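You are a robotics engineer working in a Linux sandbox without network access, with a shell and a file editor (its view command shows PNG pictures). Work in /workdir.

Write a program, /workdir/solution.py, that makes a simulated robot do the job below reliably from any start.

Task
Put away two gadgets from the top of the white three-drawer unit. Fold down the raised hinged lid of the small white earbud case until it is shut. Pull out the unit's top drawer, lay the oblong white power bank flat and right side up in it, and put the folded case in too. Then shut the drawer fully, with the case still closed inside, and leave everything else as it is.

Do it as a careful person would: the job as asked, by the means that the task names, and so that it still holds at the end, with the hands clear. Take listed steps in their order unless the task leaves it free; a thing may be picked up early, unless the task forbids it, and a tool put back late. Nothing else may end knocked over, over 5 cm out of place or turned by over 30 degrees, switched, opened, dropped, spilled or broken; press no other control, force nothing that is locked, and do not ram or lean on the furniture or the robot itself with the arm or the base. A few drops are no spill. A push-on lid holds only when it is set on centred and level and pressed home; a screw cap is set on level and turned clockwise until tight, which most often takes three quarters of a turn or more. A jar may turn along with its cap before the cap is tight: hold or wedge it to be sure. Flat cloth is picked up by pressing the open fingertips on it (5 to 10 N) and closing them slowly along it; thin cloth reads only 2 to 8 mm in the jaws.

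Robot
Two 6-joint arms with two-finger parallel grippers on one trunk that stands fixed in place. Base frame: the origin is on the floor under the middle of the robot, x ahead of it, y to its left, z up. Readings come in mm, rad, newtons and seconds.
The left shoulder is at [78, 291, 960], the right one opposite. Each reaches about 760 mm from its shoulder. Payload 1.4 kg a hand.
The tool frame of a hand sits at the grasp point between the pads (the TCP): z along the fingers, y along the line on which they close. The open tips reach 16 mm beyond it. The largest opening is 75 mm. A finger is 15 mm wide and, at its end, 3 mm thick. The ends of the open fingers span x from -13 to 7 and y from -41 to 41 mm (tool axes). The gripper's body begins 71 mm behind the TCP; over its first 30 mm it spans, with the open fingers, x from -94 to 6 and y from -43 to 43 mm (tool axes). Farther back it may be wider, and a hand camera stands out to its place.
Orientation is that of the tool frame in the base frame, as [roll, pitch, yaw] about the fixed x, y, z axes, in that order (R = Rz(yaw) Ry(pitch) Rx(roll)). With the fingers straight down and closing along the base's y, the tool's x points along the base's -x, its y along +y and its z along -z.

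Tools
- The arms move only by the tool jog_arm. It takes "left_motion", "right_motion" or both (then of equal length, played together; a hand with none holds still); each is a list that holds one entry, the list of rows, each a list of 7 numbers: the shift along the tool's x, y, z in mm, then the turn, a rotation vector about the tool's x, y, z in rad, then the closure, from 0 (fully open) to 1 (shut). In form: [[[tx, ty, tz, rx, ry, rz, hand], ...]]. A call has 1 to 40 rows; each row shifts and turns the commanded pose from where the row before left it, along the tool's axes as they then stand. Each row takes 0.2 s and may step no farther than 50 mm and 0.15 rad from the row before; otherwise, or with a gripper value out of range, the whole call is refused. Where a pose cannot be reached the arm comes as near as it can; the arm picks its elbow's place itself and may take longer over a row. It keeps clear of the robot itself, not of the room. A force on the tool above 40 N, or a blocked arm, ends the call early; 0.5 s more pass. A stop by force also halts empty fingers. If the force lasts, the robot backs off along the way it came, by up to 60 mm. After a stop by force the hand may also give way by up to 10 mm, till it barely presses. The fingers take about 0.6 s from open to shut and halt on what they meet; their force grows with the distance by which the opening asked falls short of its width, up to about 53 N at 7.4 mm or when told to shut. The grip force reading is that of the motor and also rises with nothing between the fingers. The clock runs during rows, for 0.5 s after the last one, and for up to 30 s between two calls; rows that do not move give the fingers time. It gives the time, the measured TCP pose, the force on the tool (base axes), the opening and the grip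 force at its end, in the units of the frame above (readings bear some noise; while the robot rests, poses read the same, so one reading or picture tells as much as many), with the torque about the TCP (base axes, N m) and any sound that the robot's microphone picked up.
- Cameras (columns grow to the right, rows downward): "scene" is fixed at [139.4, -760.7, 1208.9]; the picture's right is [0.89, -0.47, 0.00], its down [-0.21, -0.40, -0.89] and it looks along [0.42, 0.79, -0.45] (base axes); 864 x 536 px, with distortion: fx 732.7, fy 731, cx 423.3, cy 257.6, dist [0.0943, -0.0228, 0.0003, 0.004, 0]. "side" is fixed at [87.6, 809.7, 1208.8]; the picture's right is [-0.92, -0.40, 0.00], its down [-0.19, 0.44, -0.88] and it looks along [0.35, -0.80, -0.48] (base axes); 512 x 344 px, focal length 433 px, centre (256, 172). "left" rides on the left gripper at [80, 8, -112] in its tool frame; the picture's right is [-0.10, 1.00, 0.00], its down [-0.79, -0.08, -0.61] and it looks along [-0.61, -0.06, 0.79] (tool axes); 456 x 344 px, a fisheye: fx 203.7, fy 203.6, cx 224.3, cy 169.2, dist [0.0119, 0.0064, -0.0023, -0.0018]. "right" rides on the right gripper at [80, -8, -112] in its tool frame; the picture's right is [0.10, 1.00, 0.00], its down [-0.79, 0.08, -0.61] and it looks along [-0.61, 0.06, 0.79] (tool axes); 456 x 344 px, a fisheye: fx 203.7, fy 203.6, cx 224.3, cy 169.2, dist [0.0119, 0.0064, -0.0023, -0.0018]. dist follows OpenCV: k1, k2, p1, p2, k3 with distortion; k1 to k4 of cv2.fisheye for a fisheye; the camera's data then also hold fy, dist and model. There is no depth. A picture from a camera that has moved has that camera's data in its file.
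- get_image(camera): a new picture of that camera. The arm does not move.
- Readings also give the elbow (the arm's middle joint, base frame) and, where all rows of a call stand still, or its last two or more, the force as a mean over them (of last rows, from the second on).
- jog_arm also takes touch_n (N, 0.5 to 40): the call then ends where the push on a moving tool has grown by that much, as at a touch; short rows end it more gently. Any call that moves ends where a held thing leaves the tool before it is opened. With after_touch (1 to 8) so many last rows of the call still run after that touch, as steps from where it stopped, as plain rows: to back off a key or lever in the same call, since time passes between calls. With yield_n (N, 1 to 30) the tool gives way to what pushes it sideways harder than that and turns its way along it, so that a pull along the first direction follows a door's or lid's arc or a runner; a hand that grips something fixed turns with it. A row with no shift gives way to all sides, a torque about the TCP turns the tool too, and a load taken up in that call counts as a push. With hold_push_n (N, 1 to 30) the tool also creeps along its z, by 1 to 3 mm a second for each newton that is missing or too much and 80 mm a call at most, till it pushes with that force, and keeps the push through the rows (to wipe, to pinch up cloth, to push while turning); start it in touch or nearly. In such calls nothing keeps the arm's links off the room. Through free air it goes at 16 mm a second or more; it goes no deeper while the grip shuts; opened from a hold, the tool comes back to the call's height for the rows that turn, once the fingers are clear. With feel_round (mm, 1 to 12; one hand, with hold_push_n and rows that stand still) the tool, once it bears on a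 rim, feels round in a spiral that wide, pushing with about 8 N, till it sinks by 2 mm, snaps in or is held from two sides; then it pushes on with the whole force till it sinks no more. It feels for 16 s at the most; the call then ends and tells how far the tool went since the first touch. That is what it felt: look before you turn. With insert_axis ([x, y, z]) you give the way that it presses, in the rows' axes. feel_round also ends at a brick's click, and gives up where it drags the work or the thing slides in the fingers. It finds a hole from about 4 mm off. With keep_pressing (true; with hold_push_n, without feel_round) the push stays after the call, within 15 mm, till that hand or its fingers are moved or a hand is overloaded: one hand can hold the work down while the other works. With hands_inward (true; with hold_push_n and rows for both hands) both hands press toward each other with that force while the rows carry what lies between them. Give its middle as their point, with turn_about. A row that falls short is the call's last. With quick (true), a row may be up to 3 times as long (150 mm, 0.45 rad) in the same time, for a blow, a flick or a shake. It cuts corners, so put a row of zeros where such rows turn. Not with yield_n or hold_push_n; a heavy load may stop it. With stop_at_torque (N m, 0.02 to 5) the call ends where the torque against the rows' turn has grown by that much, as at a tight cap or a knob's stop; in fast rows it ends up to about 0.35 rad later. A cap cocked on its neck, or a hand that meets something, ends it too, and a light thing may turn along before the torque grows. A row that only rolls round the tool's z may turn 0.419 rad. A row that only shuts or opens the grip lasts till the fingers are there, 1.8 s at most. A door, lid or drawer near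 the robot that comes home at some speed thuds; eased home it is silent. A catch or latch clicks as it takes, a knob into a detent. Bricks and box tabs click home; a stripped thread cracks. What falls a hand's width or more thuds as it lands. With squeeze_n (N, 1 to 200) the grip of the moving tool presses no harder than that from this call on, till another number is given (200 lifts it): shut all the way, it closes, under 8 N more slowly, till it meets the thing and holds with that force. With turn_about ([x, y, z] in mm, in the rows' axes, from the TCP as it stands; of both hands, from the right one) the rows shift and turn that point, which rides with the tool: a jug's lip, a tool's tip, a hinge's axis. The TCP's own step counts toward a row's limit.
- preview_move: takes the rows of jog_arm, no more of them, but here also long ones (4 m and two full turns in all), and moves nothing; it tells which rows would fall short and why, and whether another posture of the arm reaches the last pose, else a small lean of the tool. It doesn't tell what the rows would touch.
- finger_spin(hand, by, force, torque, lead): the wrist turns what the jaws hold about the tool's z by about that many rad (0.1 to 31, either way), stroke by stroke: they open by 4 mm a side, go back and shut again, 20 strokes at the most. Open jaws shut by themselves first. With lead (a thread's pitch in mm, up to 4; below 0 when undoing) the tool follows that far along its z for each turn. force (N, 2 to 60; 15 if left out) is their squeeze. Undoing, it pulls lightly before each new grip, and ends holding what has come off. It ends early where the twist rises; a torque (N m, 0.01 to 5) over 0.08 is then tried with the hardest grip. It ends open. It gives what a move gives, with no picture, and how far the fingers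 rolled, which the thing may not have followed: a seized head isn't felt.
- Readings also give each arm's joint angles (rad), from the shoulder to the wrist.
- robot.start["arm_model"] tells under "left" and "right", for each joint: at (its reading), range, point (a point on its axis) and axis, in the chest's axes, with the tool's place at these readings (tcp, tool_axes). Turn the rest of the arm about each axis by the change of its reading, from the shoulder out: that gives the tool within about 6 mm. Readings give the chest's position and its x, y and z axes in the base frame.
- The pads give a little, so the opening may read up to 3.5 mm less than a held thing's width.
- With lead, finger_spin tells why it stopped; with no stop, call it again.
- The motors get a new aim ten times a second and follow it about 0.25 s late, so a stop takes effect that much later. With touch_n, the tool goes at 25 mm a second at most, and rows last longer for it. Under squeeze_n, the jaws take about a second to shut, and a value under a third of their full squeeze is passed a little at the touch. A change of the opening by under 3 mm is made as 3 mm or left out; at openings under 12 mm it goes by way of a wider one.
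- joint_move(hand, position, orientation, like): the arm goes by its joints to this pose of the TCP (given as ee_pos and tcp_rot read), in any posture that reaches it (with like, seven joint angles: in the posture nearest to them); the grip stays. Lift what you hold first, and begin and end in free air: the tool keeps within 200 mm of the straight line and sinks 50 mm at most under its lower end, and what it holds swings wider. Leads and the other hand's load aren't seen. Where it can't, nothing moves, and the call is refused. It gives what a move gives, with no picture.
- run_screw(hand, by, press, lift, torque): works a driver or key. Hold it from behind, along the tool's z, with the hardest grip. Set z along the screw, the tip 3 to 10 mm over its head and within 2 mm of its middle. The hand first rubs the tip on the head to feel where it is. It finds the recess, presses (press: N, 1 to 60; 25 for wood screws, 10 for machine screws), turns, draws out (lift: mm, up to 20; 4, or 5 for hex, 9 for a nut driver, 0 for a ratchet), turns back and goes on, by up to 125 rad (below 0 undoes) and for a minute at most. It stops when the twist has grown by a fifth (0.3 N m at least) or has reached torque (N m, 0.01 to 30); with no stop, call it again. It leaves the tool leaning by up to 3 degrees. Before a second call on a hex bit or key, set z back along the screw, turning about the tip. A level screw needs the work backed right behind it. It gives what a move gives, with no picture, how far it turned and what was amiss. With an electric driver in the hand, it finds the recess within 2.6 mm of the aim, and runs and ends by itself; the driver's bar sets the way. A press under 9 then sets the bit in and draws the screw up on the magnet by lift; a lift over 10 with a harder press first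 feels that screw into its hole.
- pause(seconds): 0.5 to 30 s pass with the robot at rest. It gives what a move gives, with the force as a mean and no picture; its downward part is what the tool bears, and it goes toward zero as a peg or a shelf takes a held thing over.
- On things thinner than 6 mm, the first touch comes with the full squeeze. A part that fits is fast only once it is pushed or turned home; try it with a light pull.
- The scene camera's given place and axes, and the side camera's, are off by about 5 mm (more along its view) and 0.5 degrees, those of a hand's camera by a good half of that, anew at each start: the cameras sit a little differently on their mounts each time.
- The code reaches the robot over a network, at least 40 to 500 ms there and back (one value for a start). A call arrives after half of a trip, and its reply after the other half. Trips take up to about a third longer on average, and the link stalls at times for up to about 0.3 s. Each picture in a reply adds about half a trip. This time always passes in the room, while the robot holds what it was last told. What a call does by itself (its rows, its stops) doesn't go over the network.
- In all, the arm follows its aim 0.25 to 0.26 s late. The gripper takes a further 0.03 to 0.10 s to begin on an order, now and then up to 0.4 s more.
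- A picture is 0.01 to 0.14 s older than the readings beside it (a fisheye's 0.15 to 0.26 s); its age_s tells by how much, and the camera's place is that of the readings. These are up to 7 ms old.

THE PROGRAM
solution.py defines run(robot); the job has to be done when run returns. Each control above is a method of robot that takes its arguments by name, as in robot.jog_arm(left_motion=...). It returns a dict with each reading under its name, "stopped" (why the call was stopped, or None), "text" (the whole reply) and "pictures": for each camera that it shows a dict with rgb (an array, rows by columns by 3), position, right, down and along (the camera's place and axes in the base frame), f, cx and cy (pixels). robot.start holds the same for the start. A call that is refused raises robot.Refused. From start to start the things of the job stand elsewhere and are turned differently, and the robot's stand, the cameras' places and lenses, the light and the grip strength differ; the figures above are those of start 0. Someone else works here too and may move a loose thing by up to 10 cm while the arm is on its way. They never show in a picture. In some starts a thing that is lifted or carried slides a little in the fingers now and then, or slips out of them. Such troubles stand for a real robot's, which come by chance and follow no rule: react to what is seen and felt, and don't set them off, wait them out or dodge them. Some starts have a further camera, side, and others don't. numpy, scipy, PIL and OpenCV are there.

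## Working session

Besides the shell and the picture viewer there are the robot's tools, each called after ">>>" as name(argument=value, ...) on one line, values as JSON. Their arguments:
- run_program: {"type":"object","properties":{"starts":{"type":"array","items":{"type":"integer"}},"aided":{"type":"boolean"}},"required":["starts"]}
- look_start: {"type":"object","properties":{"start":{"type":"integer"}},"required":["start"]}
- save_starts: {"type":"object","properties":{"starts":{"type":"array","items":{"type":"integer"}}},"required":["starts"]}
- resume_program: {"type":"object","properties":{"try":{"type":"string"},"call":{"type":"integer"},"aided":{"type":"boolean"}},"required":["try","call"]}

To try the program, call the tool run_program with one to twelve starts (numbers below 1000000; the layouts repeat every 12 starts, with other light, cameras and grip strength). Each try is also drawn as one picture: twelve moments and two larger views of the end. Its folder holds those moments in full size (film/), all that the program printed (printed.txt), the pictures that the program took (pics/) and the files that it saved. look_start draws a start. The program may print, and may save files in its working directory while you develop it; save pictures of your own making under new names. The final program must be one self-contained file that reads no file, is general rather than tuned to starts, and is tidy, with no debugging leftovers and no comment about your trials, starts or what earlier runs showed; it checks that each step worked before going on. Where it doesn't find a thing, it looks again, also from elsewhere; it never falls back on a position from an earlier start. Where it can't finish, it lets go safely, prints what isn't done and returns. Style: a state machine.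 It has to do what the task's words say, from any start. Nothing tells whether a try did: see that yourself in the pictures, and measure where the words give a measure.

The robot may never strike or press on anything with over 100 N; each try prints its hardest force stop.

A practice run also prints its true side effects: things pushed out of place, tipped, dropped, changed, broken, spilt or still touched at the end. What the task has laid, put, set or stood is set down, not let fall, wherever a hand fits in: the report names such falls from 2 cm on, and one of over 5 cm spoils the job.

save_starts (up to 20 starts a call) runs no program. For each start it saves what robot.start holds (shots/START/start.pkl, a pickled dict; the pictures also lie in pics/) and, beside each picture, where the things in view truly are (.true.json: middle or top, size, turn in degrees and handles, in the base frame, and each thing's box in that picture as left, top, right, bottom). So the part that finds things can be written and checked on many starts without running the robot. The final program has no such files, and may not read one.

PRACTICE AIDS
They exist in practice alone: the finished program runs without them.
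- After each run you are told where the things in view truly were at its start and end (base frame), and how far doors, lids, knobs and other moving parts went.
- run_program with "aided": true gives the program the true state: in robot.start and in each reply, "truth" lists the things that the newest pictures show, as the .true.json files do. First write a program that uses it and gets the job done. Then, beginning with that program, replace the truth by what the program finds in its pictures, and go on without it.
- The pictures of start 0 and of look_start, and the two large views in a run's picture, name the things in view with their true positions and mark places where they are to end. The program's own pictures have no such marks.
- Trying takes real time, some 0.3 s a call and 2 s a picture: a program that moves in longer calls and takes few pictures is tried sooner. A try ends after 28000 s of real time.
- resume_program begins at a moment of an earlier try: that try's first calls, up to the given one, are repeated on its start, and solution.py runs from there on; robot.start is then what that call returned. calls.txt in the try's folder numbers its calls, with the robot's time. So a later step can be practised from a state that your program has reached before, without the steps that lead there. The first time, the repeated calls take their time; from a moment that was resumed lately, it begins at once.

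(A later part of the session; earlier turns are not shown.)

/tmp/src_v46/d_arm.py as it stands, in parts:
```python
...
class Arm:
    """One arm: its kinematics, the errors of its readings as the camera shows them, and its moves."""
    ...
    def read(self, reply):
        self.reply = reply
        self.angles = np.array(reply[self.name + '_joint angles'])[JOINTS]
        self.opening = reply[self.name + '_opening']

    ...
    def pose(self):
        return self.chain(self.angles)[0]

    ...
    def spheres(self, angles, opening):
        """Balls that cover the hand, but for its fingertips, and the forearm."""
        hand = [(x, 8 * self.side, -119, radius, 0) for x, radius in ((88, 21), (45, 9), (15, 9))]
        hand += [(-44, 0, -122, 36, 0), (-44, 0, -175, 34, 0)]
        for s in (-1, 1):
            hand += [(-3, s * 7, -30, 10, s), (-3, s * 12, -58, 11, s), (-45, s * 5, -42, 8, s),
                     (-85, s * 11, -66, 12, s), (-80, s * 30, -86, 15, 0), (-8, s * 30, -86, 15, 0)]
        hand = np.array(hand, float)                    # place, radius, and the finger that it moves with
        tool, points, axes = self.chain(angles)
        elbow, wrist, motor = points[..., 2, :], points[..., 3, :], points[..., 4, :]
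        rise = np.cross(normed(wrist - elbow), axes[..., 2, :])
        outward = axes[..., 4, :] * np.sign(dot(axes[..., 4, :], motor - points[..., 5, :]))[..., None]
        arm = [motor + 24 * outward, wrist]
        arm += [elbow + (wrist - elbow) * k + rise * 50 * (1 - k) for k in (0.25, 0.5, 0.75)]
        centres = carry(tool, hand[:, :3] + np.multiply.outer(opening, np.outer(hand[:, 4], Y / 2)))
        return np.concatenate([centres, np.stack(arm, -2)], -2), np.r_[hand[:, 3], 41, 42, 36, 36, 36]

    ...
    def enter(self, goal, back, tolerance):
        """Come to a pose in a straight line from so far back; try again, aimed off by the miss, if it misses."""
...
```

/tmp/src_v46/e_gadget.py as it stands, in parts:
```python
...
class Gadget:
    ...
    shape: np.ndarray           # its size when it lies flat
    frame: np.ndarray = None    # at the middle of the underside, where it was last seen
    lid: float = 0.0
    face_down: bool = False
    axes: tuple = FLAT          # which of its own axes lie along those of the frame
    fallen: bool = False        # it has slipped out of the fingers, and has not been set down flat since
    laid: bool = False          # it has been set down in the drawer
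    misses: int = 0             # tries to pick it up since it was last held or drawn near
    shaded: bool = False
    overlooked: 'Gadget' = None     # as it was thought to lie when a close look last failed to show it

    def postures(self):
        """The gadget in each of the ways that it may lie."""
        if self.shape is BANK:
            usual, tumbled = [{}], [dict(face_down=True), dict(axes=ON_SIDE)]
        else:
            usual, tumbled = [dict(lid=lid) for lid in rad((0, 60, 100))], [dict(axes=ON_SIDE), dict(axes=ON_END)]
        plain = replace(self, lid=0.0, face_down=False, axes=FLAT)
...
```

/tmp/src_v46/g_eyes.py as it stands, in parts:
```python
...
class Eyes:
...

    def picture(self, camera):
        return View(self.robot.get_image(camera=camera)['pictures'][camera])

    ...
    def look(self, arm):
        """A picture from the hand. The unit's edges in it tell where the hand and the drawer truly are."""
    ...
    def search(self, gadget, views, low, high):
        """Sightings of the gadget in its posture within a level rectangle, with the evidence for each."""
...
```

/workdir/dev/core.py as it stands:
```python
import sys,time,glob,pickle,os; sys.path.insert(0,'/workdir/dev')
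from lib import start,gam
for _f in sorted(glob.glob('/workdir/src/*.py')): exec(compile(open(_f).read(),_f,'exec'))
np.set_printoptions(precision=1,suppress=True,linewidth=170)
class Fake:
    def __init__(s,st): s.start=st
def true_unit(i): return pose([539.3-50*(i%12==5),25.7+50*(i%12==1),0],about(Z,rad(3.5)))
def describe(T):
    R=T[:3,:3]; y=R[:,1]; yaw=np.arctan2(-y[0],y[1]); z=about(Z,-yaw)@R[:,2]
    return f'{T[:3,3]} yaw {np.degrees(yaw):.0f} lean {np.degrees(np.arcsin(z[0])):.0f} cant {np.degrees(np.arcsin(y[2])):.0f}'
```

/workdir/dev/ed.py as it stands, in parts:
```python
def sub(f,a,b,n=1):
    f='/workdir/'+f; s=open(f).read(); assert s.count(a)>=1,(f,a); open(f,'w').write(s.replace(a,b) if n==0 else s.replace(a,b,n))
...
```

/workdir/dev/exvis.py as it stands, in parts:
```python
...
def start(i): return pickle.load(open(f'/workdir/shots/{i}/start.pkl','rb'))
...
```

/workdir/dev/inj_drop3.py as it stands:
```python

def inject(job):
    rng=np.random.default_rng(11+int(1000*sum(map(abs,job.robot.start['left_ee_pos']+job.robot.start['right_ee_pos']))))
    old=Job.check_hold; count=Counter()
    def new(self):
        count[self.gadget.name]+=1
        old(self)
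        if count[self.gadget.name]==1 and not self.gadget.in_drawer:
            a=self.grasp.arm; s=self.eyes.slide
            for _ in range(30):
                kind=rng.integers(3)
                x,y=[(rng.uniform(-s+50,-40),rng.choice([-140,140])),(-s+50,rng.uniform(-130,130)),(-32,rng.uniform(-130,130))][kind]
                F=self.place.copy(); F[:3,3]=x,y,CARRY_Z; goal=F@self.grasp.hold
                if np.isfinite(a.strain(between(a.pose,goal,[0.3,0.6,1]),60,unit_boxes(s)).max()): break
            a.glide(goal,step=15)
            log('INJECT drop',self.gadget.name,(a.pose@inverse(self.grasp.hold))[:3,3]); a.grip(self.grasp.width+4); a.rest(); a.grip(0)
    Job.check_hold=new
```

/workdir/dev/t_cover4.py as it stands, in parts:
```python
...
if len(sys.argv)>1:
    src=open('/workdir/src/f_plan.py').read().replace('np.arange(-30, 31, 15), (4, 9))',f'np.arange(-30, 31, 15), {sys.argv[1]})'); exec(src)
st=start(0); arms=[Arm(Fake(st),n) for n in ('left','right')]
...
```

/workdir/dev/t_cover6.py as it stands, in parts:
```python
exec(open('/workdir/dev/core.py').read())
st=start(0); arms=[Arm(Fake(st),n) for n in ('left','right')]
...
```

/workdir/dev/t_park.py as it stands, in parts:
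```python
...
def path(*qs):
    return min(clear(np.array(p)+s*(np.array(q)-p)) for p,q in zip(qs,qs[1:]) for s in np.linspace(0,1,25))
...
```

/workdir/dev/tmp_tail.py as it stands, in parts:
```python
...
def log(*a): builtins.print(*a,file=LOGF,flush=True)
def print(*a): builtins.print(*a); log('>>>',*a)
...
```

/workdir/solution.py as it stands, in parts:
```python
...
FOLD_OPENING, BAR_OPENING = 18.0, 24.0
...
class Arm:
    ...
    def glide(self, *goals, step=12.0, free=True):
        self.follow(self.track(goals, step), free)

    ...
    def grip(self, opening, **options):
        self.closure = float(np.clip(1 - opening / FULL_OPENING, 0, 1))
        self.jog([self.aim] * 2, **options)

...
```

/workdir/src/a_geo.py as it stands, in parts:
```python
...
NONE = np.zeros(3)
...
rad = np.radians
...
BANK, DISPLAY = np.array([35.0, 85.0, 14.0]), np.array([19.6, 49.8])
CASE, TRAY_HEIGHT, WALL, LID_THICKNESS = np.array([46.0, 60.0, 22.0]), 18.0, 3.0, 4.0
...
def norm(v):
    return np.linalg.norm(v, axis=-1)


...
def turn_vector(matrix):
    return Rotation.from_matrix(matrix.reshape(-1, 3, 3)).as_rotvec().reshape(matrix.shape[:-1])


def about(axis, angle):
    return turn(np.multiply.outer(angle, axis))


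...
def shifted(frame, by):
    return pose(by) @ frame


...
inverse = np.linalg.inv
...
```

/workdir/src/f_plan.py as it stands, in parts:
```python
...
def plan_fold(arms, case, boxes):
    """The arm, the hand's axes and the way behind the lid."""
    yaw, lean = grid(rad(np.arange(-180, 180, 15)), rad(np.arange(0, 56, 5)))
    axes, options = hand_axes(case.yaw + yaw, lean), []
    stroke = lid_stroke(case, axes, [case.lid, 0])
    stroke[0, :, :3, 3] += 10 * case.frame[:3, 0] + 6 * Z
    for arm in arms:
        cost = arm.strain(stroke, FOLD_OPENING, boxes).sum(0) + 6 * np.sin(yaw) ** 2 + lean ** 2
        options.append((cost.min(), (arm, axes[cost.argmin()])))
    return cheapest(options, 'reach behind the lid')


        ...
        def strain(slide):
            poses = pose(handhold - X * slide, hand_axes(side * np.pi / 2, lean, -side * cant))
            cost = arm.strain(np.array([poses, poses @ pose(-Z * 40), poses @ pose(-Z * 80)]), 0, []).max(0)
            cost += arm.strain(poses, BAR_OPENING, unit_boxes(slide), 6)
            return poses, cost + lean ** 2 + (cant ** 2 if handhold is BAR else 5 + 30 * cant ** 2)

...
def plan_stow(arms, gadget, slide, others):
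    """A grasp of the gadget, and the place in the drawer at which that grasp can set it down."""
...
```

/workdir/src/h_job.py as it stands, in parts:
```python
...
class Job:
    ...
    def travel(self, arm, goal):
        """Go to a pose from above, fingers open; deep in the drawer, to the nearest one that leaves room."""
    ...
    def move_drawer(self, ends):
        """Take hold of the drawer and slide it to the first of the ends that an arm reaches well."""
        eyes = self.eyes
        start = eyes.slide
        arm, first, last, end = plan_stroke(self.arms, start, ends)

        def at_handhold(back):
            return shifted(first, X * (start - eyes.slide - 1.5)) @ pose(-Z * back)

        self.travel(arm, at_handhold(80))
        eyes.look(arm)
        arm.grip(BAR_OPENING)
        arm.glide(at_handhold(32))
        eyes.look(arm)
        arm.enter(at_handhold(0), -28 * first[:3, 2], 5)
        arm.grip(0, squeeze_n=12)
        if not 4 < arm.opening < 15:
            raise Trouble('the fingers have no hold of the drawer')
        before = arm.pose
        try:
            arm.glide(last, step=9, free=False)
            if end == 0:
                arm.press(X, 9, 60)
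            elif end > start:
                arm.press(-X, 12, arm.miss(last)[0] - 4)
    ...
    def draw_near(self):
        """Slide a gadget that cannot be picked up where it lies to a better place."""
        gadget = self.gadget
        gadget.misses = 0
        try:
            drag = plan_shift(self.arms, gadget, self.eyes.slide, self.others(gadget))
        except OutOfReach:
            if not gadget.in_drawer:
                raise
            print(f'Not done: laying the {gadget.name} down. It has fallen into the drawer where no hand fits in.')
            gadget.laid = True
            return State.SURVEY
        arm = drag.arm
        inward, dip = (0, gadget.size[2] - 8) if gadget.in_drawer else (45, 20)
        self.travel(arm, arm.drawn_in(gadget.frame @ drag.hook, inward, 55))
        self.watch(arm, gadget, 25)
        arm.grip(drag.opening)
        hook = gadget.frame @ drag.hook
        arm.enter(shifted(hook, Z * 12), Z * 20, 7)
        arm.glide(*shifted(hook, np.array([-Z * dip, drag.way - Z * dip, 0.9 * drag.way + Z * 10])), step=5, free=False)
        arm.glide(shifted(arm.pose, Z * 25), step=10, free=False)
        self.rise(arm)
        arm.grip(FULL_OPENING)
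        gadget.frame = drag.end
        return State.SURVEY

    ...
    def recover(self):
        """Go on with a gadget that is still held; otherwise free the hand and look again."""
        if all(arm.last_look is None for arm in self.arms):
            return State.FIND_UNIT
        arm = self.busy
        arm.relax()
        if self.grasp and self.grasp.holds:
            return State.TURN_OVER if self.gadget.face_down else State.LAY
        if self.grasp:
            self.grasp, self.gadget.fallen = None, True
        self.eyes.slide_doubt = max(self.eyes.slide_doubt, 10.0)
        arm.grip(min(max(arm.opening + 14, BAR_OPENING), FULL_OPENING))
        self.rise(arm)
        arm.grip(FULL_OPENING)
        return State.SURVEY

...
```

```bash
cd /workdir && cat > dev/t_nom.py <<'EOF'
exec(open('/workdir/dev/core.py').read())
st=start(0); arms=[Arm(Fake(st),n) for n in ('left','right')]
for lay,slide in ((0,198),(0,204),(0,215),(1,215),(5,227)):
    for a in arms: a.base=inverse(true_unit(lay))
    case=Gadget('case',CASE,pose((47,-68,700),about(Z,rad(-3.5)))); bank=Gadget('bank',BANK,pose((64,50.5,700),about(Z,rad(-3.5))))
    for g,o in ((bank,case),(case,bank)):
        gr,f=plan_stow(arms,g,slide,[o.box]); print(lay,slide,g.name,gr.arm.name,describe(f@gr.hold)); g.frame=f
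EOF
python3 dev/t_nom.py > /tmp/nom_a.txt; python3 - <<'EOF'
import sys; sys.path.insert(0,'/workdir/dev')
from ed import sub, block
sub('src/d_arm.py', "np.r_[hand[:, 3], 41, 42, 36, 36, 36]", "np.r_[hand[:, 3], 46, 42, 36, 36, 36]")
sub('src/e_gadget.py', "    shaded: bool = False\n", "    hooks: tuple = ()           # the tool's poses from which it has been dragged\n    shaded: bool = False\n")
sub('src/f_plan.py', """    for arm in arms:
        cost = arm.strain(np.array([shifted(poses, by) for by in (Z * 30, NONE, way)]), opening, boxes, 18).max(0)
""", """    barred = gadget.in_drawer & (beyond < 0) & (lean > rad(35))         # so steep, the fingertips skid on its top
    for hook in gadget.hooks:
        step = inverse(hook) @ poses
        barred |= (norm(step[:, :3, 3]) < 25) & (norm(turn_vector(step[:, :3, :3])) < 0.4)
    stages = np.array([shifted(poses, by) for by in (Z * 30, NONE, way, way + Z * 50)])
    for arm in arms:
        cost = arm.strain(stages, opening, boxes, 18).max(0) + np.where(barred, np.inf, 0)
""")
sub('src/h_job.py', """        arm.enter(shifted(hook, Z * 12), Z * 20, 7)
""", """        arm.enter(shifted(hook, Z * 12), Z * 20, 7)
        gadget.hooks += (hook,)
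""")
EOF
python3 dev/t_nom.py > /tmp/nom_b.txt; diff /tmp/nom_a.txt /tmp/nom_b.txt && echo same nominal plans
sed -i "s/NONES=\[/NONES=[('B',-156,-99,14),('B',-167,-9,14),/" dev/t_cover6.py
export OMP_NUM_THREADS=1 OPENBLAS_NUM_THREADS=1; (timeout 540 python3 dev/t_cover6.py plan 0 232 > /tmp/c0.txt 2>&1 & timeout 540 python3 dev/t_cover6.py plan 1 232 > /tmp/c1.txt 2>&1; wait); cat /tmp/c0.txt /tmp/c1.txt | sed 's/  */ /g' | cut -c1-130
```

```text
2c2
< 0 198 case right [-88.   16.3 481.8] yaw 75 lean 40 cant 0
---
> 0 198 case right [-88.   36.3 481.8] yaw 75 lean 40 cant 0
4c4
< 0 204 case right [-91.   16.3 481.8] yaw 75 lean 40 cant 0
---
> 0 204 case right [-91.   36.3 481.8] yaw 75 lean 40 cant 0
6,9c6,9
< 0 215 case right [-96.3  17.  482.4] yaw 75 lean 35 cant 0
< 1 215 bank left [-96.5 -96.3 481.8] yaw -75 lean 40 cant 0
< 1 215 case right [-108.5   16.3  481.8] yaw 75 lean 40 cant 0
< 5 227 bank left [-113.5  -97.8  482.9] yaw -90 lean 30 cant 0
---
> 0 215 case right [-108.3   17.   482.4] yaw 75 lean 35 cant 0
> 1 215 bank left [ -96.5 -116.3  481.8] yaw -75 lean 40 cant 0
> 1 215 case left [-108.3    3.   482.4] yaw -75 lean 35 cant 0
> 5 227 bank left [-125.5  -97.8  482.9] yaw -90 lean 30 cant 0
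B -156 -99 14 drag left [44. 24. 0.] [-180.4 -95.2 487.6] yaw -90 lean 30 cant -10 on [-3.2 0. 8. ] 21
B -37.3 -153.4 37.5 stow right[ -75.2 -138.4 480.7] yaw 140 lean -20 cant 0 1
C -158.2 -95.2 34 none 30
C 22.5 -57.9 143 drag right [-74.5 57.9 0. ] [ 5.2 -71.1 493. ] yaw 135 lean -10 cant -30 on [-21. -0. 16.] 6
B -148.1 -169.5 93 none 147
C -156.6 85.2 144 drag right [ 44.6 -35.2 0. ] [-173. 75.7 495.6] yaw 75 lean 30 cant 10 on [-7.6 0. 16. ] 27
B 4 -75.1 80 stow right[-37.1 -73. 481.1] yaw -4 lean 45 cant 0 1
B -167 -9 14 none 158
B -150.2 -148.2 130 drag left [58.2 73.2 0. ] [-154.9 -126.7 487.9] yaw -75 lean 30 cant 0 on [ -0. -26.7 8. ] 38
C 24.1 43.7 19 drag left [-76.1 -43.7 0. ] [ 19. 53. 492.5] yaw 30 lean 50 cant -20 on [31.3 -0. 16. ] 6
B -57.4 -151.1 75 stow right[ -87.7 -145. 479.8] yaw 141 lean -25 cant 0 1
C 8.1 31.4 42 drag left [-60.1 -31.4 0. ] [ 3.1 55.4 493. ] yaw -120 lean -10 cant 30 on [38.9 0. 16. ] 6
C -160.9 59.3 171 drag left [48.9 -9.3 0. ] [-183.7 73.8 495.8] yaw -90 lean -0 cant -10 on [ 4.5 -18. 16. ] 56
B 9.6 -58.6 159 drag right [-61.6 33.6 0. ] [ 0.1 -65.5 484.8] yaw -60 lean 40 cant 30 on [-26.3 0. 8. ] 6
```

```bash
cd /workdir && python3 - <<'EOF'
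import sys; sys.path.insert(0,'/workdir/dev')
from ed import sub, block
sub('src/f_plan.py', "(Z * 30, NONE, way, way + Z * 50)", "(Z * 30, NONE, way, way + Z * 16)")
sub('src/h_job.py', """        arm.glide(*shifted(hook, np.array([-Z * dip, drag.way - Z * dip, 0.9 * drag.way + Z * 10])), step=5, free=False)
        arm.glide(shifted(arm.pose, Z * 25), step=10, free=False)
""", """        arm.glide(*shifted(hook, np.array([-Z * dip, drag.way - Z * dip, 0.9 * drag.way + Z * 16])), step=5, free=False)
        arm.glide(shifted(hook if gadget.in_drawer else arm.pose, Z * 30), step=10, free=False)
""")
EOF
dev/build.sh tail && cat dev/inj_drop3.py >> solution.py; for s in 6 7; do sed -n '/INJECT drop earbud/,$p' runs/048_start$s/log.txt | grep "seen case" | head -1 | sed 's/  */ /g'; done
```

```text
1669 solution.py
 seen case 24/11 [-141.1 129. 463.7] -73 0 true [-140.5 128.9 469. ] -74 180 -0.0
 seen case 31/22 [-178.9 -111.7 464.3] 75 0 true [-178.4 -113.2 464. ] 74 0 -0.0
```

>>> run_program(starts=[3,13,8,9,29], aided=true)

```text
start 3: the program ran to its end; ended at 844 s after 352 calls; force stops 0; side effects: none; picture: runs/049_start3/film.png
truly, at the start (base frame, mm): earbud case lid middle [619.0, -40.0, 741.0], turned to 100.0 degrees (shut 0.0, open 100.0); white unit top drawer middle [625.0, 31.0, 531.0], slid to 12.0 (shut 0.0, open 240.0); white power bank middle [600.0, 80.0, 707.0], turned -90.0 degrees; white unit top drawer top [688.0, 35.0, 464.0], turned -87.0 degrees; earbud case middle [590.0, -40.0, 709.0], turned -90.0 degrees; microphone arm lower link middle [671.0, -211.0, 990.0], turned to -0.0 degrees (shut -10.0, open 25.0); microphone cable middle [362.0, -268.0, 1264.0]; microphone arm swivel middle [665.0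, -209.0, 788.0], turned to 0.0 degrees (shut -50.0, open 35.0); white gaming headset middle [735.0, -99.0, 783.0], turned -90.0 degrees
truly, at the end (base frame, mm): earbud case lid middle [706.0, -119.0, 485.0], turned to -0.0 degrees (shut 0.0, open 100.0); white unit top drawer middle [637.0, 32.0, 531.0], slid to -0.0 (shut 0.0, open 240.0); white power bank middle [644.0, 85.0, 471.0], turned -101.0 degrees; white unit top drawer top [700.0, 36.0, 464.0], turned -87.0 degrees; earbud case middle [706.0, -119.0, 473.0], turned -115.0 degrees; microphone cable middle [362.0, -268.0, 1264.0]; microphone arm swivel middle [665.0, -209.0, 788.0], turned to 0.0 degrees (shut -50.0, open 35.0); microphone arm lower link middle [671.0, -211.0, 990.0], turned to -0.0 degrees (shut -10.0, open 25.0); headphone plug middle [734.0, -426.0, 765.0], turned -88.0 degrees
truly, parts that move: earbud case lid turns from 0 (shut) to 100 (open) degrees: 100 at the start, -0 to 100 on the way, -0 at the end; white unit top drawer slides from 0 (shut) to 240 (open) mm: 12 at the start, -0 to 233.9 on the way, -0 at the end; microphone arm lower link turns from -10 (shut) to 25 (open) degrees: -0 at the start, -0 to -0 on the way, -0 at the end; microphone arm swivel turns from -50 (shut) to 35 (open) degrees: 0 at the start, 0 to 0 on the way, 0 at the end; audio interface monitor knob turns from 0 (shut) to 270 (open) degrees: 180 at the start, 180 to 180 on the way, 180 at the end; audio interface gain knob turns from 0 (shut) to 270 (open) degrees: 0 at the start, 0 to 0 on the way, 0 at the end; white unit middle drawer slides from 0 (shut) to 240 (open) mm: 0 at the start, 0 to 0 on the way, 0 at the end; white unit bottom drawer slides from 0 (shut) to 240 (open) mm: 0 at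 the start, 0 to 0 on the way, 0 at the end
LAY: the power bank has slipped out of the fingers
LAY: the earbud case has slipped out of the fingers
OPEN_WIDER: the left hand does not get to its place
PICK: the left arm was stopped: stopped in row 1 (left hand): the held thing left the tool; the commanded pose is now the measured one
PICK: the earbud case is not where it was
Not done: laying the earbud case down. It has fallen into the drawer where no hand fits in.
SHUT_DRAWER: the left hand does not get to its place

start 13: the program ran to its end; ended at 712 s after 327 calls; force stops 0; side effects: none; picture: runs/049_start13/film.png
truly, at the start (base frame, mm): earbud case lid middle [619.0, 10.0, 741.0], turned to 100.0 degrees (shut 0.0, open 100.0); white unit top drawer middle [625.0, 81.0, 531.0], slid to 12.0 (shut 0.0, open 240.0); white power bank middle [600.0, 130.0, 707.0], turned -90.0 degrees; white unit top drawer top [688.0, 85.0, 464.0], turned -87.0 degrees; earbud case middle [590.0, 10.0, 709.0], turned -90.0 degrees; microphone cable middle [362.0, -218.0, 1264.0]; microphone arm lower link middle [671.0, -161.0, 990.0], turned to -0.0 degrees (shut -10.0, open 25.0); microphone arm swivel middle [665.0, -159.0, 788.0], turned to 0.0 degrees (shut -50.0, open 35.0)
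truly, at the end (base frame, mm): earbud case lid middle [678.0, 7.0, 485.0], turned to -0.0 degrees (shut 0.0, open 100.0); white unit top drawer middle [637.0, 82.0, 531.0], slid to -0.0 (shut 0.0, open 240.0); white power bank middle [659.0, 145.0, 471.0], turned -101.0 degrees; white unit top drawer top [700.0, 86.0, 464.0], turned -87.0 degrees; earbud case middle [678.0, 7.0, 473.0], turned 29.0 degrees; microphone cable middle [362.0, -218.0, 1264.0]; microphone arm swivel middle [665.0, -159.0, 788.0], turned to 0.0 degrees (shut -50.0, open 35.0); microphone arm lower link middle [671.0, -161.0, 990.0], turned to -0.0 degrees (shut -10.0, open 25.0); headphone plug middle [734.0, -376.0, 765.0], turned -88.0 degrees
truly, parts that move: earbud case lid turns from 0 (shut) to 100 (open) degrees: 100 at the start, -0 to 100 on the way, -0 at the end; white unit top drawer slides from 0 (shut) to 240 (open) mm: 12 at the start, -0 to 231.9 on the way, -0 at the end; microphone arm lower link turns from -10 (shut) to 25 (open) degrees: -0 at the start, -0 to -0 on the way, -0 at the end; microphone arm swivel turns from -50 (shut) to 35 (open) degrees: 0 at the start, 0 to 0 on the way, 0 at the end; audio interface monitor knob turns from 0 (shut) to 270 (open) degrees: 180 at the start, 180 to 180 on the way, 180 at the end; audio interface gain knob turns from 0 (shut) to 270 (open) degrees: 0 at the start, 0 to 0 on the way, 0 at the end; white unit middle drawer slides from 0 (shut) to 240 (open) mm: 0 at the start, 0 to 0 on the way, 0 at the end; white unit bottom drawer slides from 0 (shut) to 240 (open) mm: 0 at the start, 0 to 0 on the way, 0 at the end
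LAY: the power bank has slipped out of the fingers
LAY: the left arm was stopped: stopped in row 7 (left hand): the held thing left the tool; the commanded pose is now the measured one
LAY: the earbud case has slipped out of the fingers

start 8: the program ran to its end; ended at 457 s after 213 calls; force stops 0; side effects: power bank was dropped, not set down; picture: runs/049_start8/film.png
truly, at the start (base frame, mm): earbud case lid middle [619.0, -40.0, 741.0], turned to 100.0 degrees (shut 0.0, open 100.0); white unit top drawer middle [625.0, 31.0, 531.0], slid to 12.0 (shut 0.0, open 240.0); white power bank middle [600.0, 80.0, 707.0], turned -90.0 degrees; white unit top drawer top [688.0, 35.0, 464.0], turned -87.0 degrees; earbud case middle [590.0, -40.0, 709.0], turned -90.0 degrees; microphone arm lower link middle [671.0, -211.0, 990.0], turned to -0.0 degrees (shut -10.0, open 25.0); microphone arm swivel middle [665.0, -209.0, 788.0], turned to 0.0 degrees (shut -50.0, open 35.0)
truly, at the end (base frame, mm): earbud case lid middle [680.0, -37.0, 485.0], turned to -0.0 degrees (shut 0.0, open 100.0); white unit top drawer middle [637.0, 32.0, 531.0], slid to -0.0 (shut 0.0, open 240.0); white unit top drawer top [700.0, 36.0, 464.0], turned -87.0 degrees; earbud case middle [680.0, -37.0, 473.0], turned -161.0 degrees; microphone arm swivel middle [665.0, -209.0, 788.0], turned to 0.0 degrees (shut -50.0, open 35.0); microphone arm lower link middle [671.0, -211.0, 990.0], turned to -0.0 degrees (shut -10.0, open 25.0); headphone plug middle [734.0, -426.0, 765.0], turned -88.0 degrees
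truly, parts that move: earbud case lid turns from 0 (shut) to 100 (open) degrees: 100 at the start, -0 to 100 on the way, -0 at the end; white unit top drawer slides from 0 (shut) to 240 (open) mm: 12 at the start, -0 to 233.7 on the way, -0 at the end; microphone arm lower link turns from -10 (shut) to 25 (open) degrees: -0 at the start, -0 to -0 on the way, -0 at the end; microphone arm swivel turns from -50 (shut) to 35 (open) degrees: 0 at the start, 0 to 0 on the way, 0 at the end; audio interface monitor knob turns from 0 (shut) to 270 (open) degrees: 180 at the start, 180 to 180 on the way, 180 at the end; audio interface gain knob turns from 0 (shut) to 270 (open) degrees: 0 at the start, 0 to 0 on the way, 0 at the end; white unit middle drawer slides from 0 (shut) to 240 (open) mm: 0 at the start, 0 to 0 on the way, 0 at the end; white unit bottom drawer slides from 0 (shut) to 240 (open) mm: 0 at the start, 0 to 0 on the way, 0 at the end
LAY: the power bank has slipped out of the fingers
Not done: laying the power bank down. It has fallen into the drawer where no hand fits in.
LAY: the earbud case has slipped out of the fingers

start 9: the program ran to its end; ended at 662 s after 253 calls; force stops 0; side effects: none; picture: runs/049_start9/film.png
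truly, at the start (base frame, mm): earbud case lid middle [619.0, -40.0, 741.0], turned to 100.0 degrees (shut 0.0, open 100.0); white unit top drawer middle [625.0, 31.0, 531.0], slid to 12.0 (shut 0.0, open 240.0); white power bank middle [600.0, 80.0, 707.0], turned -90.0 degrees; white unit top drawer top [688.0, 35.0, 464.0], turned -87.0 degrees; earbud case middle [590.0, -40.0, 709.0], turned -90.0 degrees; microphone cable middle [362.0, -268.0, 1264.0]; microphone arm lower link middle [671.0, -211.0, 990.0], turned to -0.0 degrees (shut -10.0, open 25.0); microphone arm swivel middle [665.0, -209.0, 788.0], turned to 0.0 degrees (shut -50.0, open 35.0)
truly, at the end (base frame, mm): white unit top drawer middle [637.0, 32.0, 531.0], slid to -0.0 (shut 0.0, open 240.0); white power bank middle [669.0, 163.0, 471.0], turned -115.0 degrees; white unit top drawer top [700.0, 36.0, 464.0], turned -87.0 degrees; microphone cable middle [362.0, -268.0, 1264.0]; microphone arm swivel middle [665.0, -209.0, 788.0], turned to 0.0 degrees (shut -50.0, open 35.0); microphone arm lower link middle [671.0, -211.0, 990.0], turned to -0.0 degrees (shut -10.0, open 25.0); headphone plug middle [734.0, -426.0, 765.0], turned -88.0 degrees
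truly, parts that move: earbud case lid turns from 0 (shut) to 100 (open) degrees: 100 at the start, -0 to 100 on the way, -0 at the end; white unit top drawer slides from 0 (shut) to 240 (open) mm: 12 at the start, -0 to 229.4 on the way, -0 at the end; microphone arm lower link turns from -10 (shut) to 25 (open) degrees: -0 at the start, -0 to -0 on the way, -0 at the end; microphone arm swivel turns from -50 (shut) to 35 (open) degrees: 0 at the start, 0 to 0 on the way, 0 at the end; audio interface dim key slides from 0 (shut) to 2 (open) mm: -0 at the start, -0 to -0 on the way, -0 at the end; audio interface low cut key slides from 0 (shut) to 2 (open) mm: -0 at the start, -0 to -0 on the way, -0 at the end; audio interface mute key slides from 0 (shut) to 2 (open) mm: -0 at the start, -0 to -0 on the way, -0 at the end; audio interface phantom key slides from 0 (shut) to 2 (open) mm: -0 at the start, -0 to -0 on the way, -0 at the end
LAY: the power bank has slipped out of the fingers
LAY: the right arm was stopped: stopped in row 8 (right hand): the held thing left the tool; the commanded pose is now the measured one
LAY: the earbud case has slipped out of the fingers
Not done: laying the earbud case down. It has fallen into the drawer where no hand fits in.

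start 29: the program ran to its end; ended at 864 s after 345 calls; force stops 0; side effects: none; picture: runs/049_start29/film.png
truly, at the start (base frame, mm): earbud case lid middle [569.0, -40.0, 741.0], turned to 100.0 degrees (shut 0.0, open 100.0); white unit top drawer middle [575.0, 31.0, 531.0], slid to 12.0 (shut 0.0, open 240.0); white power bank middle [550.0, 80.0, 707.0], turned -90.0 degrees; earbud case middle [540.0, -40.0, 709.0], turned -90.0 degrees; microphone arm lower link middle [621.0, -210.0, 990.0], turned to 0.0 degrees (shut -10.0, open 25.0); microphone arm swivel middle [615.0, -209.0, 788.0], turned to 0.0 degrees (shut -50.0, open 35.0); white gaming headset middle [685.0, -98.0, 783.0], turned -90.0 degrees; microphone cable middle [312.0, -268.0, 1264.0]; microphone cable to the interface middle [722.0, -243.0, 758.0]; audio interface dim key middle [722.0, -307.0, 788.0], slid to -0.0 (shut 0.0, open 2.0); audio interface low cut key middle [755.0, -305.0, 796.0], slid to -0.0 (shut 0.0, open 2.0); headset cable middle [718.0, 83.0, 705.0]
truly, at the end (base frame, mm): earbud case lid middle [640.0, 6.0, 487.0], turned to 0.0 degrees (shut 0.0, open 100.0); white unit top drawer middle [587.0, 32.0, 531.0], slid to -0.0 (shut 0.0, open 240.0); white power bank middle [593.0, 119.0, 471.0], turned -85.0 degrees; white unit top drawer top [650.0, 36.0, 464.0], turned -87.0 degrees; earbud case middle [629.0, 12.0, 487.0], turned 63.0 degrees; microphone arm swivel middle [615.0, -209.0, 788.0], turned to 0.0 degrees (shut -50.0, open 35.0); microphone arm lower link middle [621.0, -210.0, 990.0], turned to 0.0 degrees (shut -10.0, open 25.0); microphone cable middle [312.0, -268.0, 1264.0]; headphone plug middle [684.0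, -426.0, 765.0], turned -88.0 degrees; audio interface dim key middle [722.0, -307.0, 788.0], slid to -0.0 (shut 0.0, open 2.0); audio interface monitor knob middle [734.0, -406.0, 797.0], turned to 180.0 degrees (shut 0.0, open 270.0); microphone cable to the interface middle [722.0, -243.0, 758.0]; audio interface low cut key middle [755.0, -305.0, 796.0], slid to -0.0 (shut 0.0, open 2.0)
truly, parts that move: earbud case lid turns from 0 (shut) to 100 (open) degrees: 100 at the start, -0 to 100 on the way, 0 at the end; white unit top drawer slides from 0 (shut) to 240 (open) mm: 12 at the start, -0 to 225.4 on the way, -0 at the end; microphone arm lower link turns from -10 (shut) to 25 (open) degrees: 0 at the start, 0 to 0 on the way, 0 at the end; microphone arm swivel turns from -50 (shut) to 35 (open) degrees: 0 at the start, 0 to 0 on the way, 0 at the end; audio interface dim key slides from 0 (shut) to 2 (open) mm: -0 at the start, -0 to -0 on the way, -0 at the end; audio interface low cut key slides from 0 (shut) to 2 (open) mm: -0 at the start, -0 to -0 on the way, -0 at the end; audio interface phantom key slides from 0 (shut) to 2 (open) mm: -0 at the start, -0 to -0 on the way, -0 at the end; audio interface monitor knob turns from 0 (shut) to 270 (open) degrees: 180 at the start, 180 to 180 on the way, 180 at the end
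PICK: the power bank is not where it was
LAY: the power bank has slipped out of the fingers
LAY: the earbud case has slipped out of the fingers
PICK: the earbud case is not where it was
PICK: the earbud case is not in the fingers
```

```bash
cd /workdir && grep -n -B7 -A3 "does not get to its place" runs/049_start3/log.txt | sed 's/  */ /g' | cut -c1-150; python3 dev/t_drags.py 049; for s in 8 9; do grep -B8 "Not done" runs/049_start$s/log.txt | grep "seen" | sed 's/  */ /g'| tail -2; done
```

```text
127- UNSEEN case 0/0 [ 32.6 -68.2 699.3] -87 0 true [-180.6 -68. 464. ] -60 0 -0.0
128- seen case 20/6 [-181.8 -67.1 464.4] -62 0 true [-180.6 -68. 464. ] -60 0 -0.0
129-PICK #192 t=384.4
130-OPEN_WIDER #192 t=384.4
131- plan left [-224.9 10. 649.4] yaw -90 lean 0 cant 0 -> [-241.5 10. 649.4] yaw -90 lean 0 cant 0 235.0
132- look#199 left share 0.56 n 81 d [0.5 0.2 1.3] [-0.3 0.3 -0.7] slide 215.7 true 231.8
133- look#203 left share 0.52 n 71 d [-0.2 -0.2 -0.2] [-0. -0.1 0.3] slide 215.2 true 231.8
134:>>> OPEN_WIDER: the left hand does not get to its place
135-RECOVER #209 t=451.2
136-SURVEY #213 t=456.6
137- look#216 left share 0.81 n 90 d [ 0.6 -0.9 -1.3] [ 0.3 -0.3 0.3] slide 229.9 true 231.4
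--
230- look#298 left share 0.63 n 101 d [ 1. -0.6 2.6] [ 0.1 -0.4 -0.2] slide 218.2 true 231.1
231- seen bank 46/1 [-123.3 53.3 463.2] -15 0 true [-123.1 52.7 464. ] -14 0 
232- seen case 37/7 [ -74.3 -155.5 464. ] -29 0 true [ -73.7 -154.7 464. ] -28 0 -0.0
233-SHUT_DRAWER #300 t=735.5
234- plan left [-253.8 10. 584.6] yaw -90 lean -5 cant 15 -> [-35.6 10. 584.6] yaw -90 lean 5 cant 20 0
235- look#304 left share 0.49 n 71 d [ 2.2 -0. -1.8] [-0.1 0.3 -0.1] slide 218.4 true 231.1
236- look#308 left share 0.85 n 75 d [ 1.9 -1.3 1.3] [-0.6 -0.2 -0. ] slide 219.5 true 219.9
237:>>> SHUT_DRAWER: the left hand does not get to its place
238-RECOVER #314 t=773.2
239-SURVEY #318 t=779.7
240- look#321 left share 0.92 n 86 d [-1.3 -3.8 2.1] [ 0.7 -0.2 -0. ] slide 187.2 true 187.6
hook (0, 20, 'case', 1.0) 1
top  (-20, 10, 'bank', 0.75) 1
top  (10, 10, 'case', 1.0) 1
top  (30, -10, 'bank', 0.75) 1
top  (30, -10, 'case', 0.75) 1
top  (30, 30, 'case', 0.0) 1
```

```bash
cd /workdir && python3 - <<'EOF'
import glob,re
for f in sorted(glob.glob('runs/04[789]_start*/log.txt')):
    L=open(f).read().split('\n'); bad=False; n=0; state=''
    for i,l in enumerate(L):
        if re.match(r'[A-Z_]+ #',l): prev,state=state,l.split()[0]
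        m=re.search(r'look#(\d+) (\w+) share (\S+) n (\d+).*slide (\S+) true (\S+)',l)
        if not m: continue
        n+=1; b=abs(float(m[5])-float(m[6]))>6
        if b!=bad: print(f[5:-8],prev,state,m.groups())
        bad=b
EOF
```

```text
048_start2 RECOVER SURVEY ('221', 'right', '0.83', '99', '218.7', '230.0')
048_start2 PICK OPEN_WIDER ('255', 'left', '0.91', '60', '233.4', '235.1')
048_start7 RECOVER SURVEY ('186', 'right', '0.77', '109', '217.5', '229.3')
048_start7 PICK OPEN_WIDER ('223', 'left', '0.95', '61', '229.2', '225.2')
049_start3 RECOVER SURVEY ('190', 'right', '0.69', '92', '218.4', '231.8')
049_start3 RECOVER SURVEY ('216', 'left', '0.81', '90', '229.9', '231.4')
049_start3 RECOVER SURVEY ('272', 'right', '0.64', '88', '218.4', '231.1')
049_start3 SURVEY SHUT_DRAWER ('308', 'left', '0.85', '75', '219.5', '219.9')
049_start8 RECOVER SURVEY ('145', 'right', '0.74', '95', '221.2', '232.6')
049_start8 SURVEY SHUT_DRAWER ('185', 'left', '0.96', '70', '228.2', '232.6')
```

```bash
cd /workdir && python3 - <<'EOF'
import sys; sys.path.insert(0,'/workdir/dev')
from ed import sub, block
sub('src/h_job.py', """        self.travel(arm, at_handhold(80))
        eyes.look(arm)
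        arm.grip(BAR_OPENING)
        arm.glide(at_handhold(32))
        eyes.look(arm)
""", """        self.travel(arm, at_handhold(80))
        eyes.doubt(6)                   # from afar the two edges of the front are easily mixed up
        eyes.look(arm)
        arm.grip(BAR_OPENING)
        arm.glide(at_handhold(32))
        eyes.look(arm)
        eyes.doubt(10)                  # from here on the hand may move the drawer
""")
sub('src/h_job.py', "        self.eyes.slide_doubt = max(self.eyes.slide_doubt, 10.0)\n", "        self.eyes.doubt(3)\n")
sub('src/g_eyes.py', """    def picture(self, camera):
""", '''    def doubt(self, by):
        """Let the next look correct the drawer's place by about so many mm."""
        self.slide_doubt = max(self.slide_doubt, by)

    def picture(self, camera):
''')
EOF
dev/build.sh tail && cat dev/inj_drop3.py >> solution.py
```

```text
1675 solution.py
```

>>> run_program(starts=[3,2,7], aided=true)

```text
start 3: the program ran to its end; ended at 563 s after 275 calls; force stops 0; side effects: none; picture: runs/050_start3/film.png
truly, at the start (base frame, mm): earbud case lid middle [619.0, -40.0, 741.0], turned to 100.0 degrees (shut 0.0, open 100.0); white unit top drawer middle [625.0, 31.0, 531.0], slid to 12.0 (shut 0.0, open 240.0); white power bank middle [600.0, 80.0, 707.0], turned -90.0 degrees; white unit top drawer top [688.0, 35.0, 464.0], turned -87.0 degrees; earbud case middle [590.0, -40.0, 709.0], turned -90.0 degrees; microphone arm lower link middle [671.0, -211.0, 990.0], turned to -0.0 degrees (shut -10.0, open 25.0); microphone cable middle [362.0, -268.0, 1264.0]; microphone arm swivel middle [665.0, -209.0, 788.0], turned to 0.0 degrees (shut -50.0, open 35.0); white gaming headset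 middle [735.0, -99.0, 783.0], turned -90.0 degrees
truly, at the end (base frame, mm): earbud case lid middle [668.0, 170.0, 485.0], turned to -0.0 degrees (shut 0.0, open 100.0); white unit top drawer middle [637.0, 32.0, 531.0], slid to -0.0 (shut 0.0, open 240.0); white power bank middle [636.0, 91.0, 471.0], turned -47.0 degrees; white unit top drawer top [700.0, 36.0, 464.0], turned -87.0 degrees; microphone cable middle [362.0, -268.0, 1264.0]; microphone arm swivel middle [665.0, -209.0, 788.0], turned to 0.0 degrees (shut -50.0, open 35.0); microphone arm lower link middle [671.0, -211.0, 990.0], turned to -0.0 degrees (shut -10.0, open 25.0); headphone plug middle [734.0, -426.0, 765.0], turned -88.0 degrees
truly, parts that move: earbud case lid turns from 0 (shut) to 100 (open) degrees: 100 at the start, -0 to 100 on the way, -0 at the end; white unit top drawer slides from 0 (shut) to 240 (open) mm: 12 at the start, -0 to 229.8 on the way, -0 at the end; microphone arm lower link turns from -10 (shut) to 25 (open) degrees: -0 at the start, -0 to -0 on the way, -0 at the end; microphone arm swivel turns from -50 (shut) to 35 (open) degrees: 0 at the start, 0 to 0 on the way, 0 at the end; audio interface monitor knob turns from 0 (shut) to 270 (open) degrees: 180 at the start, 180 to 180 on the way, 180 at the end; audio interface gain knob turns from 0 (shut) to 270 (open) degrees: 0 at the start, 0 to 0 on the way, 0 at the end; white unit middle drawer slides from 0 (shut) to 240 (open) mm: 0 at the start, 0 to 0 on the way, 0 at the end; white unit bottom drawer slides from 0 (shut) to 240 (open) mm: 0 at the start, 0 to 0 on the way, 0 at the end
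LAY: the power bank has slipped out of the fingers
PICK: the earbud case is not where it was
LAY: the earbud case has slipped out of the fingers

start 2: the program ran to its end; ended at 646 s after 307 calls; force stops 0; side effects: none; picture: runs/050_start2/film.png
truly, at the start (base frame, mm): earbud case lid middle [619.0, -40.0, 741.0], turned to 100.0 degrees (shut 0.0, open 100.0); white unit top drawer middle [625.0, 31.0, 531.0], slid to 12.0 (shut 0.0, open 240.0); white power bank middle [600.0, 80.0, 707.0], turned -90.0 degrees; white unit top drawer top [688.0, 35.0, 464.0], turned -87.0 degrees; earbud case middle [590.0, -40.0, 709.0], turned -90.0 degrees; microphone arm lower link middle [671.0, -211.0, 990.0], turned to -0.0 degrees (shut -10.0, open 25.0); microphone cable middle [362.0, -268.0, 1264.0]; microphone arm swivel middle [665.0, -209.0, 788.0], turned to 0.0 degrees (shut -50.0, open 35.0)
truly, at the end (base frame, mm): earbud case lid middle [581.0, 115.0, 485.0], turned to -0.0 degrees (shut 0.0, open 100.0); white unit top drawer middle [637.0, 32.0, 531.0], slid to 0.3 (shut 0.0, open 240.0); white power bank middle [658.0, 123.0, 471.0], turned -114.0 degrees; white unit top drawer top [700.0, 36.0, 464.0], turned -87.0 degrees; microphone cable middle [362.0, -268.0, 1264.0]; microphone arm lower link middle [671.0, -211.0, 990.0], turned to -0.0 degrees (shut -10.0, open 25.0); microphone arm swivel middle [665.0, -209.0, 788.0], turned to 0.0 degrees (shut -50.0, open 35.0); headphone plug middle [734.0, -426.0, 765.0], turned -88.0 degrees
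truly, parts that move: earbud case lid turns from 0 (shut) to 100 (open) degrees: 100 at the start, -0 to 100 on the way, -0 at the end; white unit top drawer slides from 0 (shut) to 240 (open) mm: 12 at the start, -0 to 231.7 on the way, 0.3 at the end; microphone arm lower link turns from -10 (shut) to 25 (open) degrees: -0 at the start, -0 to -0 on the way, -0 at the end; microphone arm swivel turns from -50 (shut) to 35 (open) degrees: 0 at the start, 0 to 0 on the way, 0 at the end; audio interface monitor knob turns from 0 (shut) to 270 (open) degrees: 180 at the start, 180 to 180 on the way, 180 at the end; audio interface gain knob turns from 0 (shut) to 270 (open) degrees: 0 at the start, 0 to 0 on the way, 0 at the end; white unit middle drawer slides from 0 (shut) to 240 (open) mm: 0 at the start, 0 to 0 on the way, 0 at the end; white unit bottom drawer slides from 0 (shut) to 240 (open) mm: 0 at the start, 0 to 0 on the way, 0 at the end
FOLD_LID: the earbud case is not where it was
LAY: the power bank has slipped out of the fingers
PICK: the left hand does not get to its place
LAY: the earbud case has slipped out of the fingers
Not done: laying the earbud case down. It has fallen into the drawer where no hand fits in.

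start 7: the program ran to its end; ended at 522 s after 236 calls; force stops 0; side effects: none; picture: runs/050_start7/film.png
truly, at the start (base frame, mm): earbud case lid middle [619.0, -40.0, 741.0], turned to 100.0 degrees (shut 0.0, open 100.0); white unit top drawer middle [625.0, 31.0, 531.0], slid to 12.0 (shut 0.0, open 240.0); white power bank middle [600.0, 80.0, 707.0], turned -90.0 degrees; white unit top drawer top [688.0, 35.0, 464.0], turned -87.0 degrees; earbud case middle [590.0, -40.0, 709.0], turned -90.0 degrees; microphone cable middle [362.0, -268.0, 1264.0]; microphone arm lower link middle [671.0, -211.0, 990.0], turned to -0.0 degrees (shut -10.0, open 25.0); microphone arm swivel middle [665.0, -209.0, 788.0], turned to 0.0 degrees (shut -50.0, open 35.0)
truly, at the end (base frame, mm): white unit top drawer middle [637.0, 32.0, 531.0], slid to -0.0 (shut 0.0, open 240.0); white power bank middle [663.0, -80.0, 471.0], turned -72.0 degrees; white unit top drawer top [700.0, 36.0, 464.0], turned -87.0 degrees; microphone cable middle [362.0, -268.0, 1264.0]; microphone arm swivel middle [665.0, -209.0, 788.0], turned to 0.0 degrees (shut -50.0, open 35.0); microphone arm lower link middle [671.0, -211.0, 990.0], turned to -0.0 degrees (shut -10.0, open 25.0); headphone plug middle [734.0, -426.0, 765.0], turned -88.0 degrees
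truly, parts that move: earbud case lid turns from 0 (shut) to 100 (open) degrees: 100 at the start, -0 to 100 on the way, -0 at the end; white unit top drawer slides from 0 (shut) to 240 (open) mm: 12 at the start, -0 to 228.4 on the way, -0 at the end; microphone arm lower link turns from -10 (shut) to 25 (open) degrees: -0 at the start, -0 to -0 on the way, -0 at the end; microphone arm swivel turns from -50 (shut) to 35 (open) degrees: 0 at the start, 0 to 0 on the way, 0 at the end; audio interface monitor knob turns from 0 (shut) to 270 (open) degrees: 180 at the start, 180 to 180 on the way, 180 at the end; audio interface gain knob turns from 0 (shut) to 270 (open) degrees: 0 at the start, 0 to 0 on the way, 0 at the end; white unit middle drawer slides from 0 (shut) to 240 (open) mm: 0 at the start, 0 to 0 on the way, 0 at the end; white unit bottom drawer slides from 0 (shut) to 240 (open) mm: 0 at the start, 0 to 0 on the way, 0 at the end
LAY: the power bank has slipped out of the fingers
LAY: the earbud case has slipped out of the fingers
Not done: laying the earbud case down. It has fallen into the drawer where no hand fits in.
```

```bash
cd /workdir && cat dev/build.sh && dev/build.sh && wc solution.py && awk 'length>120' solution.py | head; grep -n "truth\|inject\|open(" solution.py | head; ls runs | tail -5; cp solution.py /tmp/solution_v50.py; rm -rf /tmp/src_v50; cp -r src /tmp/src_v50
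```

```text
#!/bin/bash
cd /workdir; cat src/*.py > solution.py; [ -n "$1" ] && cat dev/$1.py >> solution.py; python3 -c "import ast;ast.parse(open('solution.py').read())"; wc -l solution.py
1590 solution.py
 1590  9343 77368 solution.py
049_start8
049_start9
050_start2
050_start3
050_start7
```

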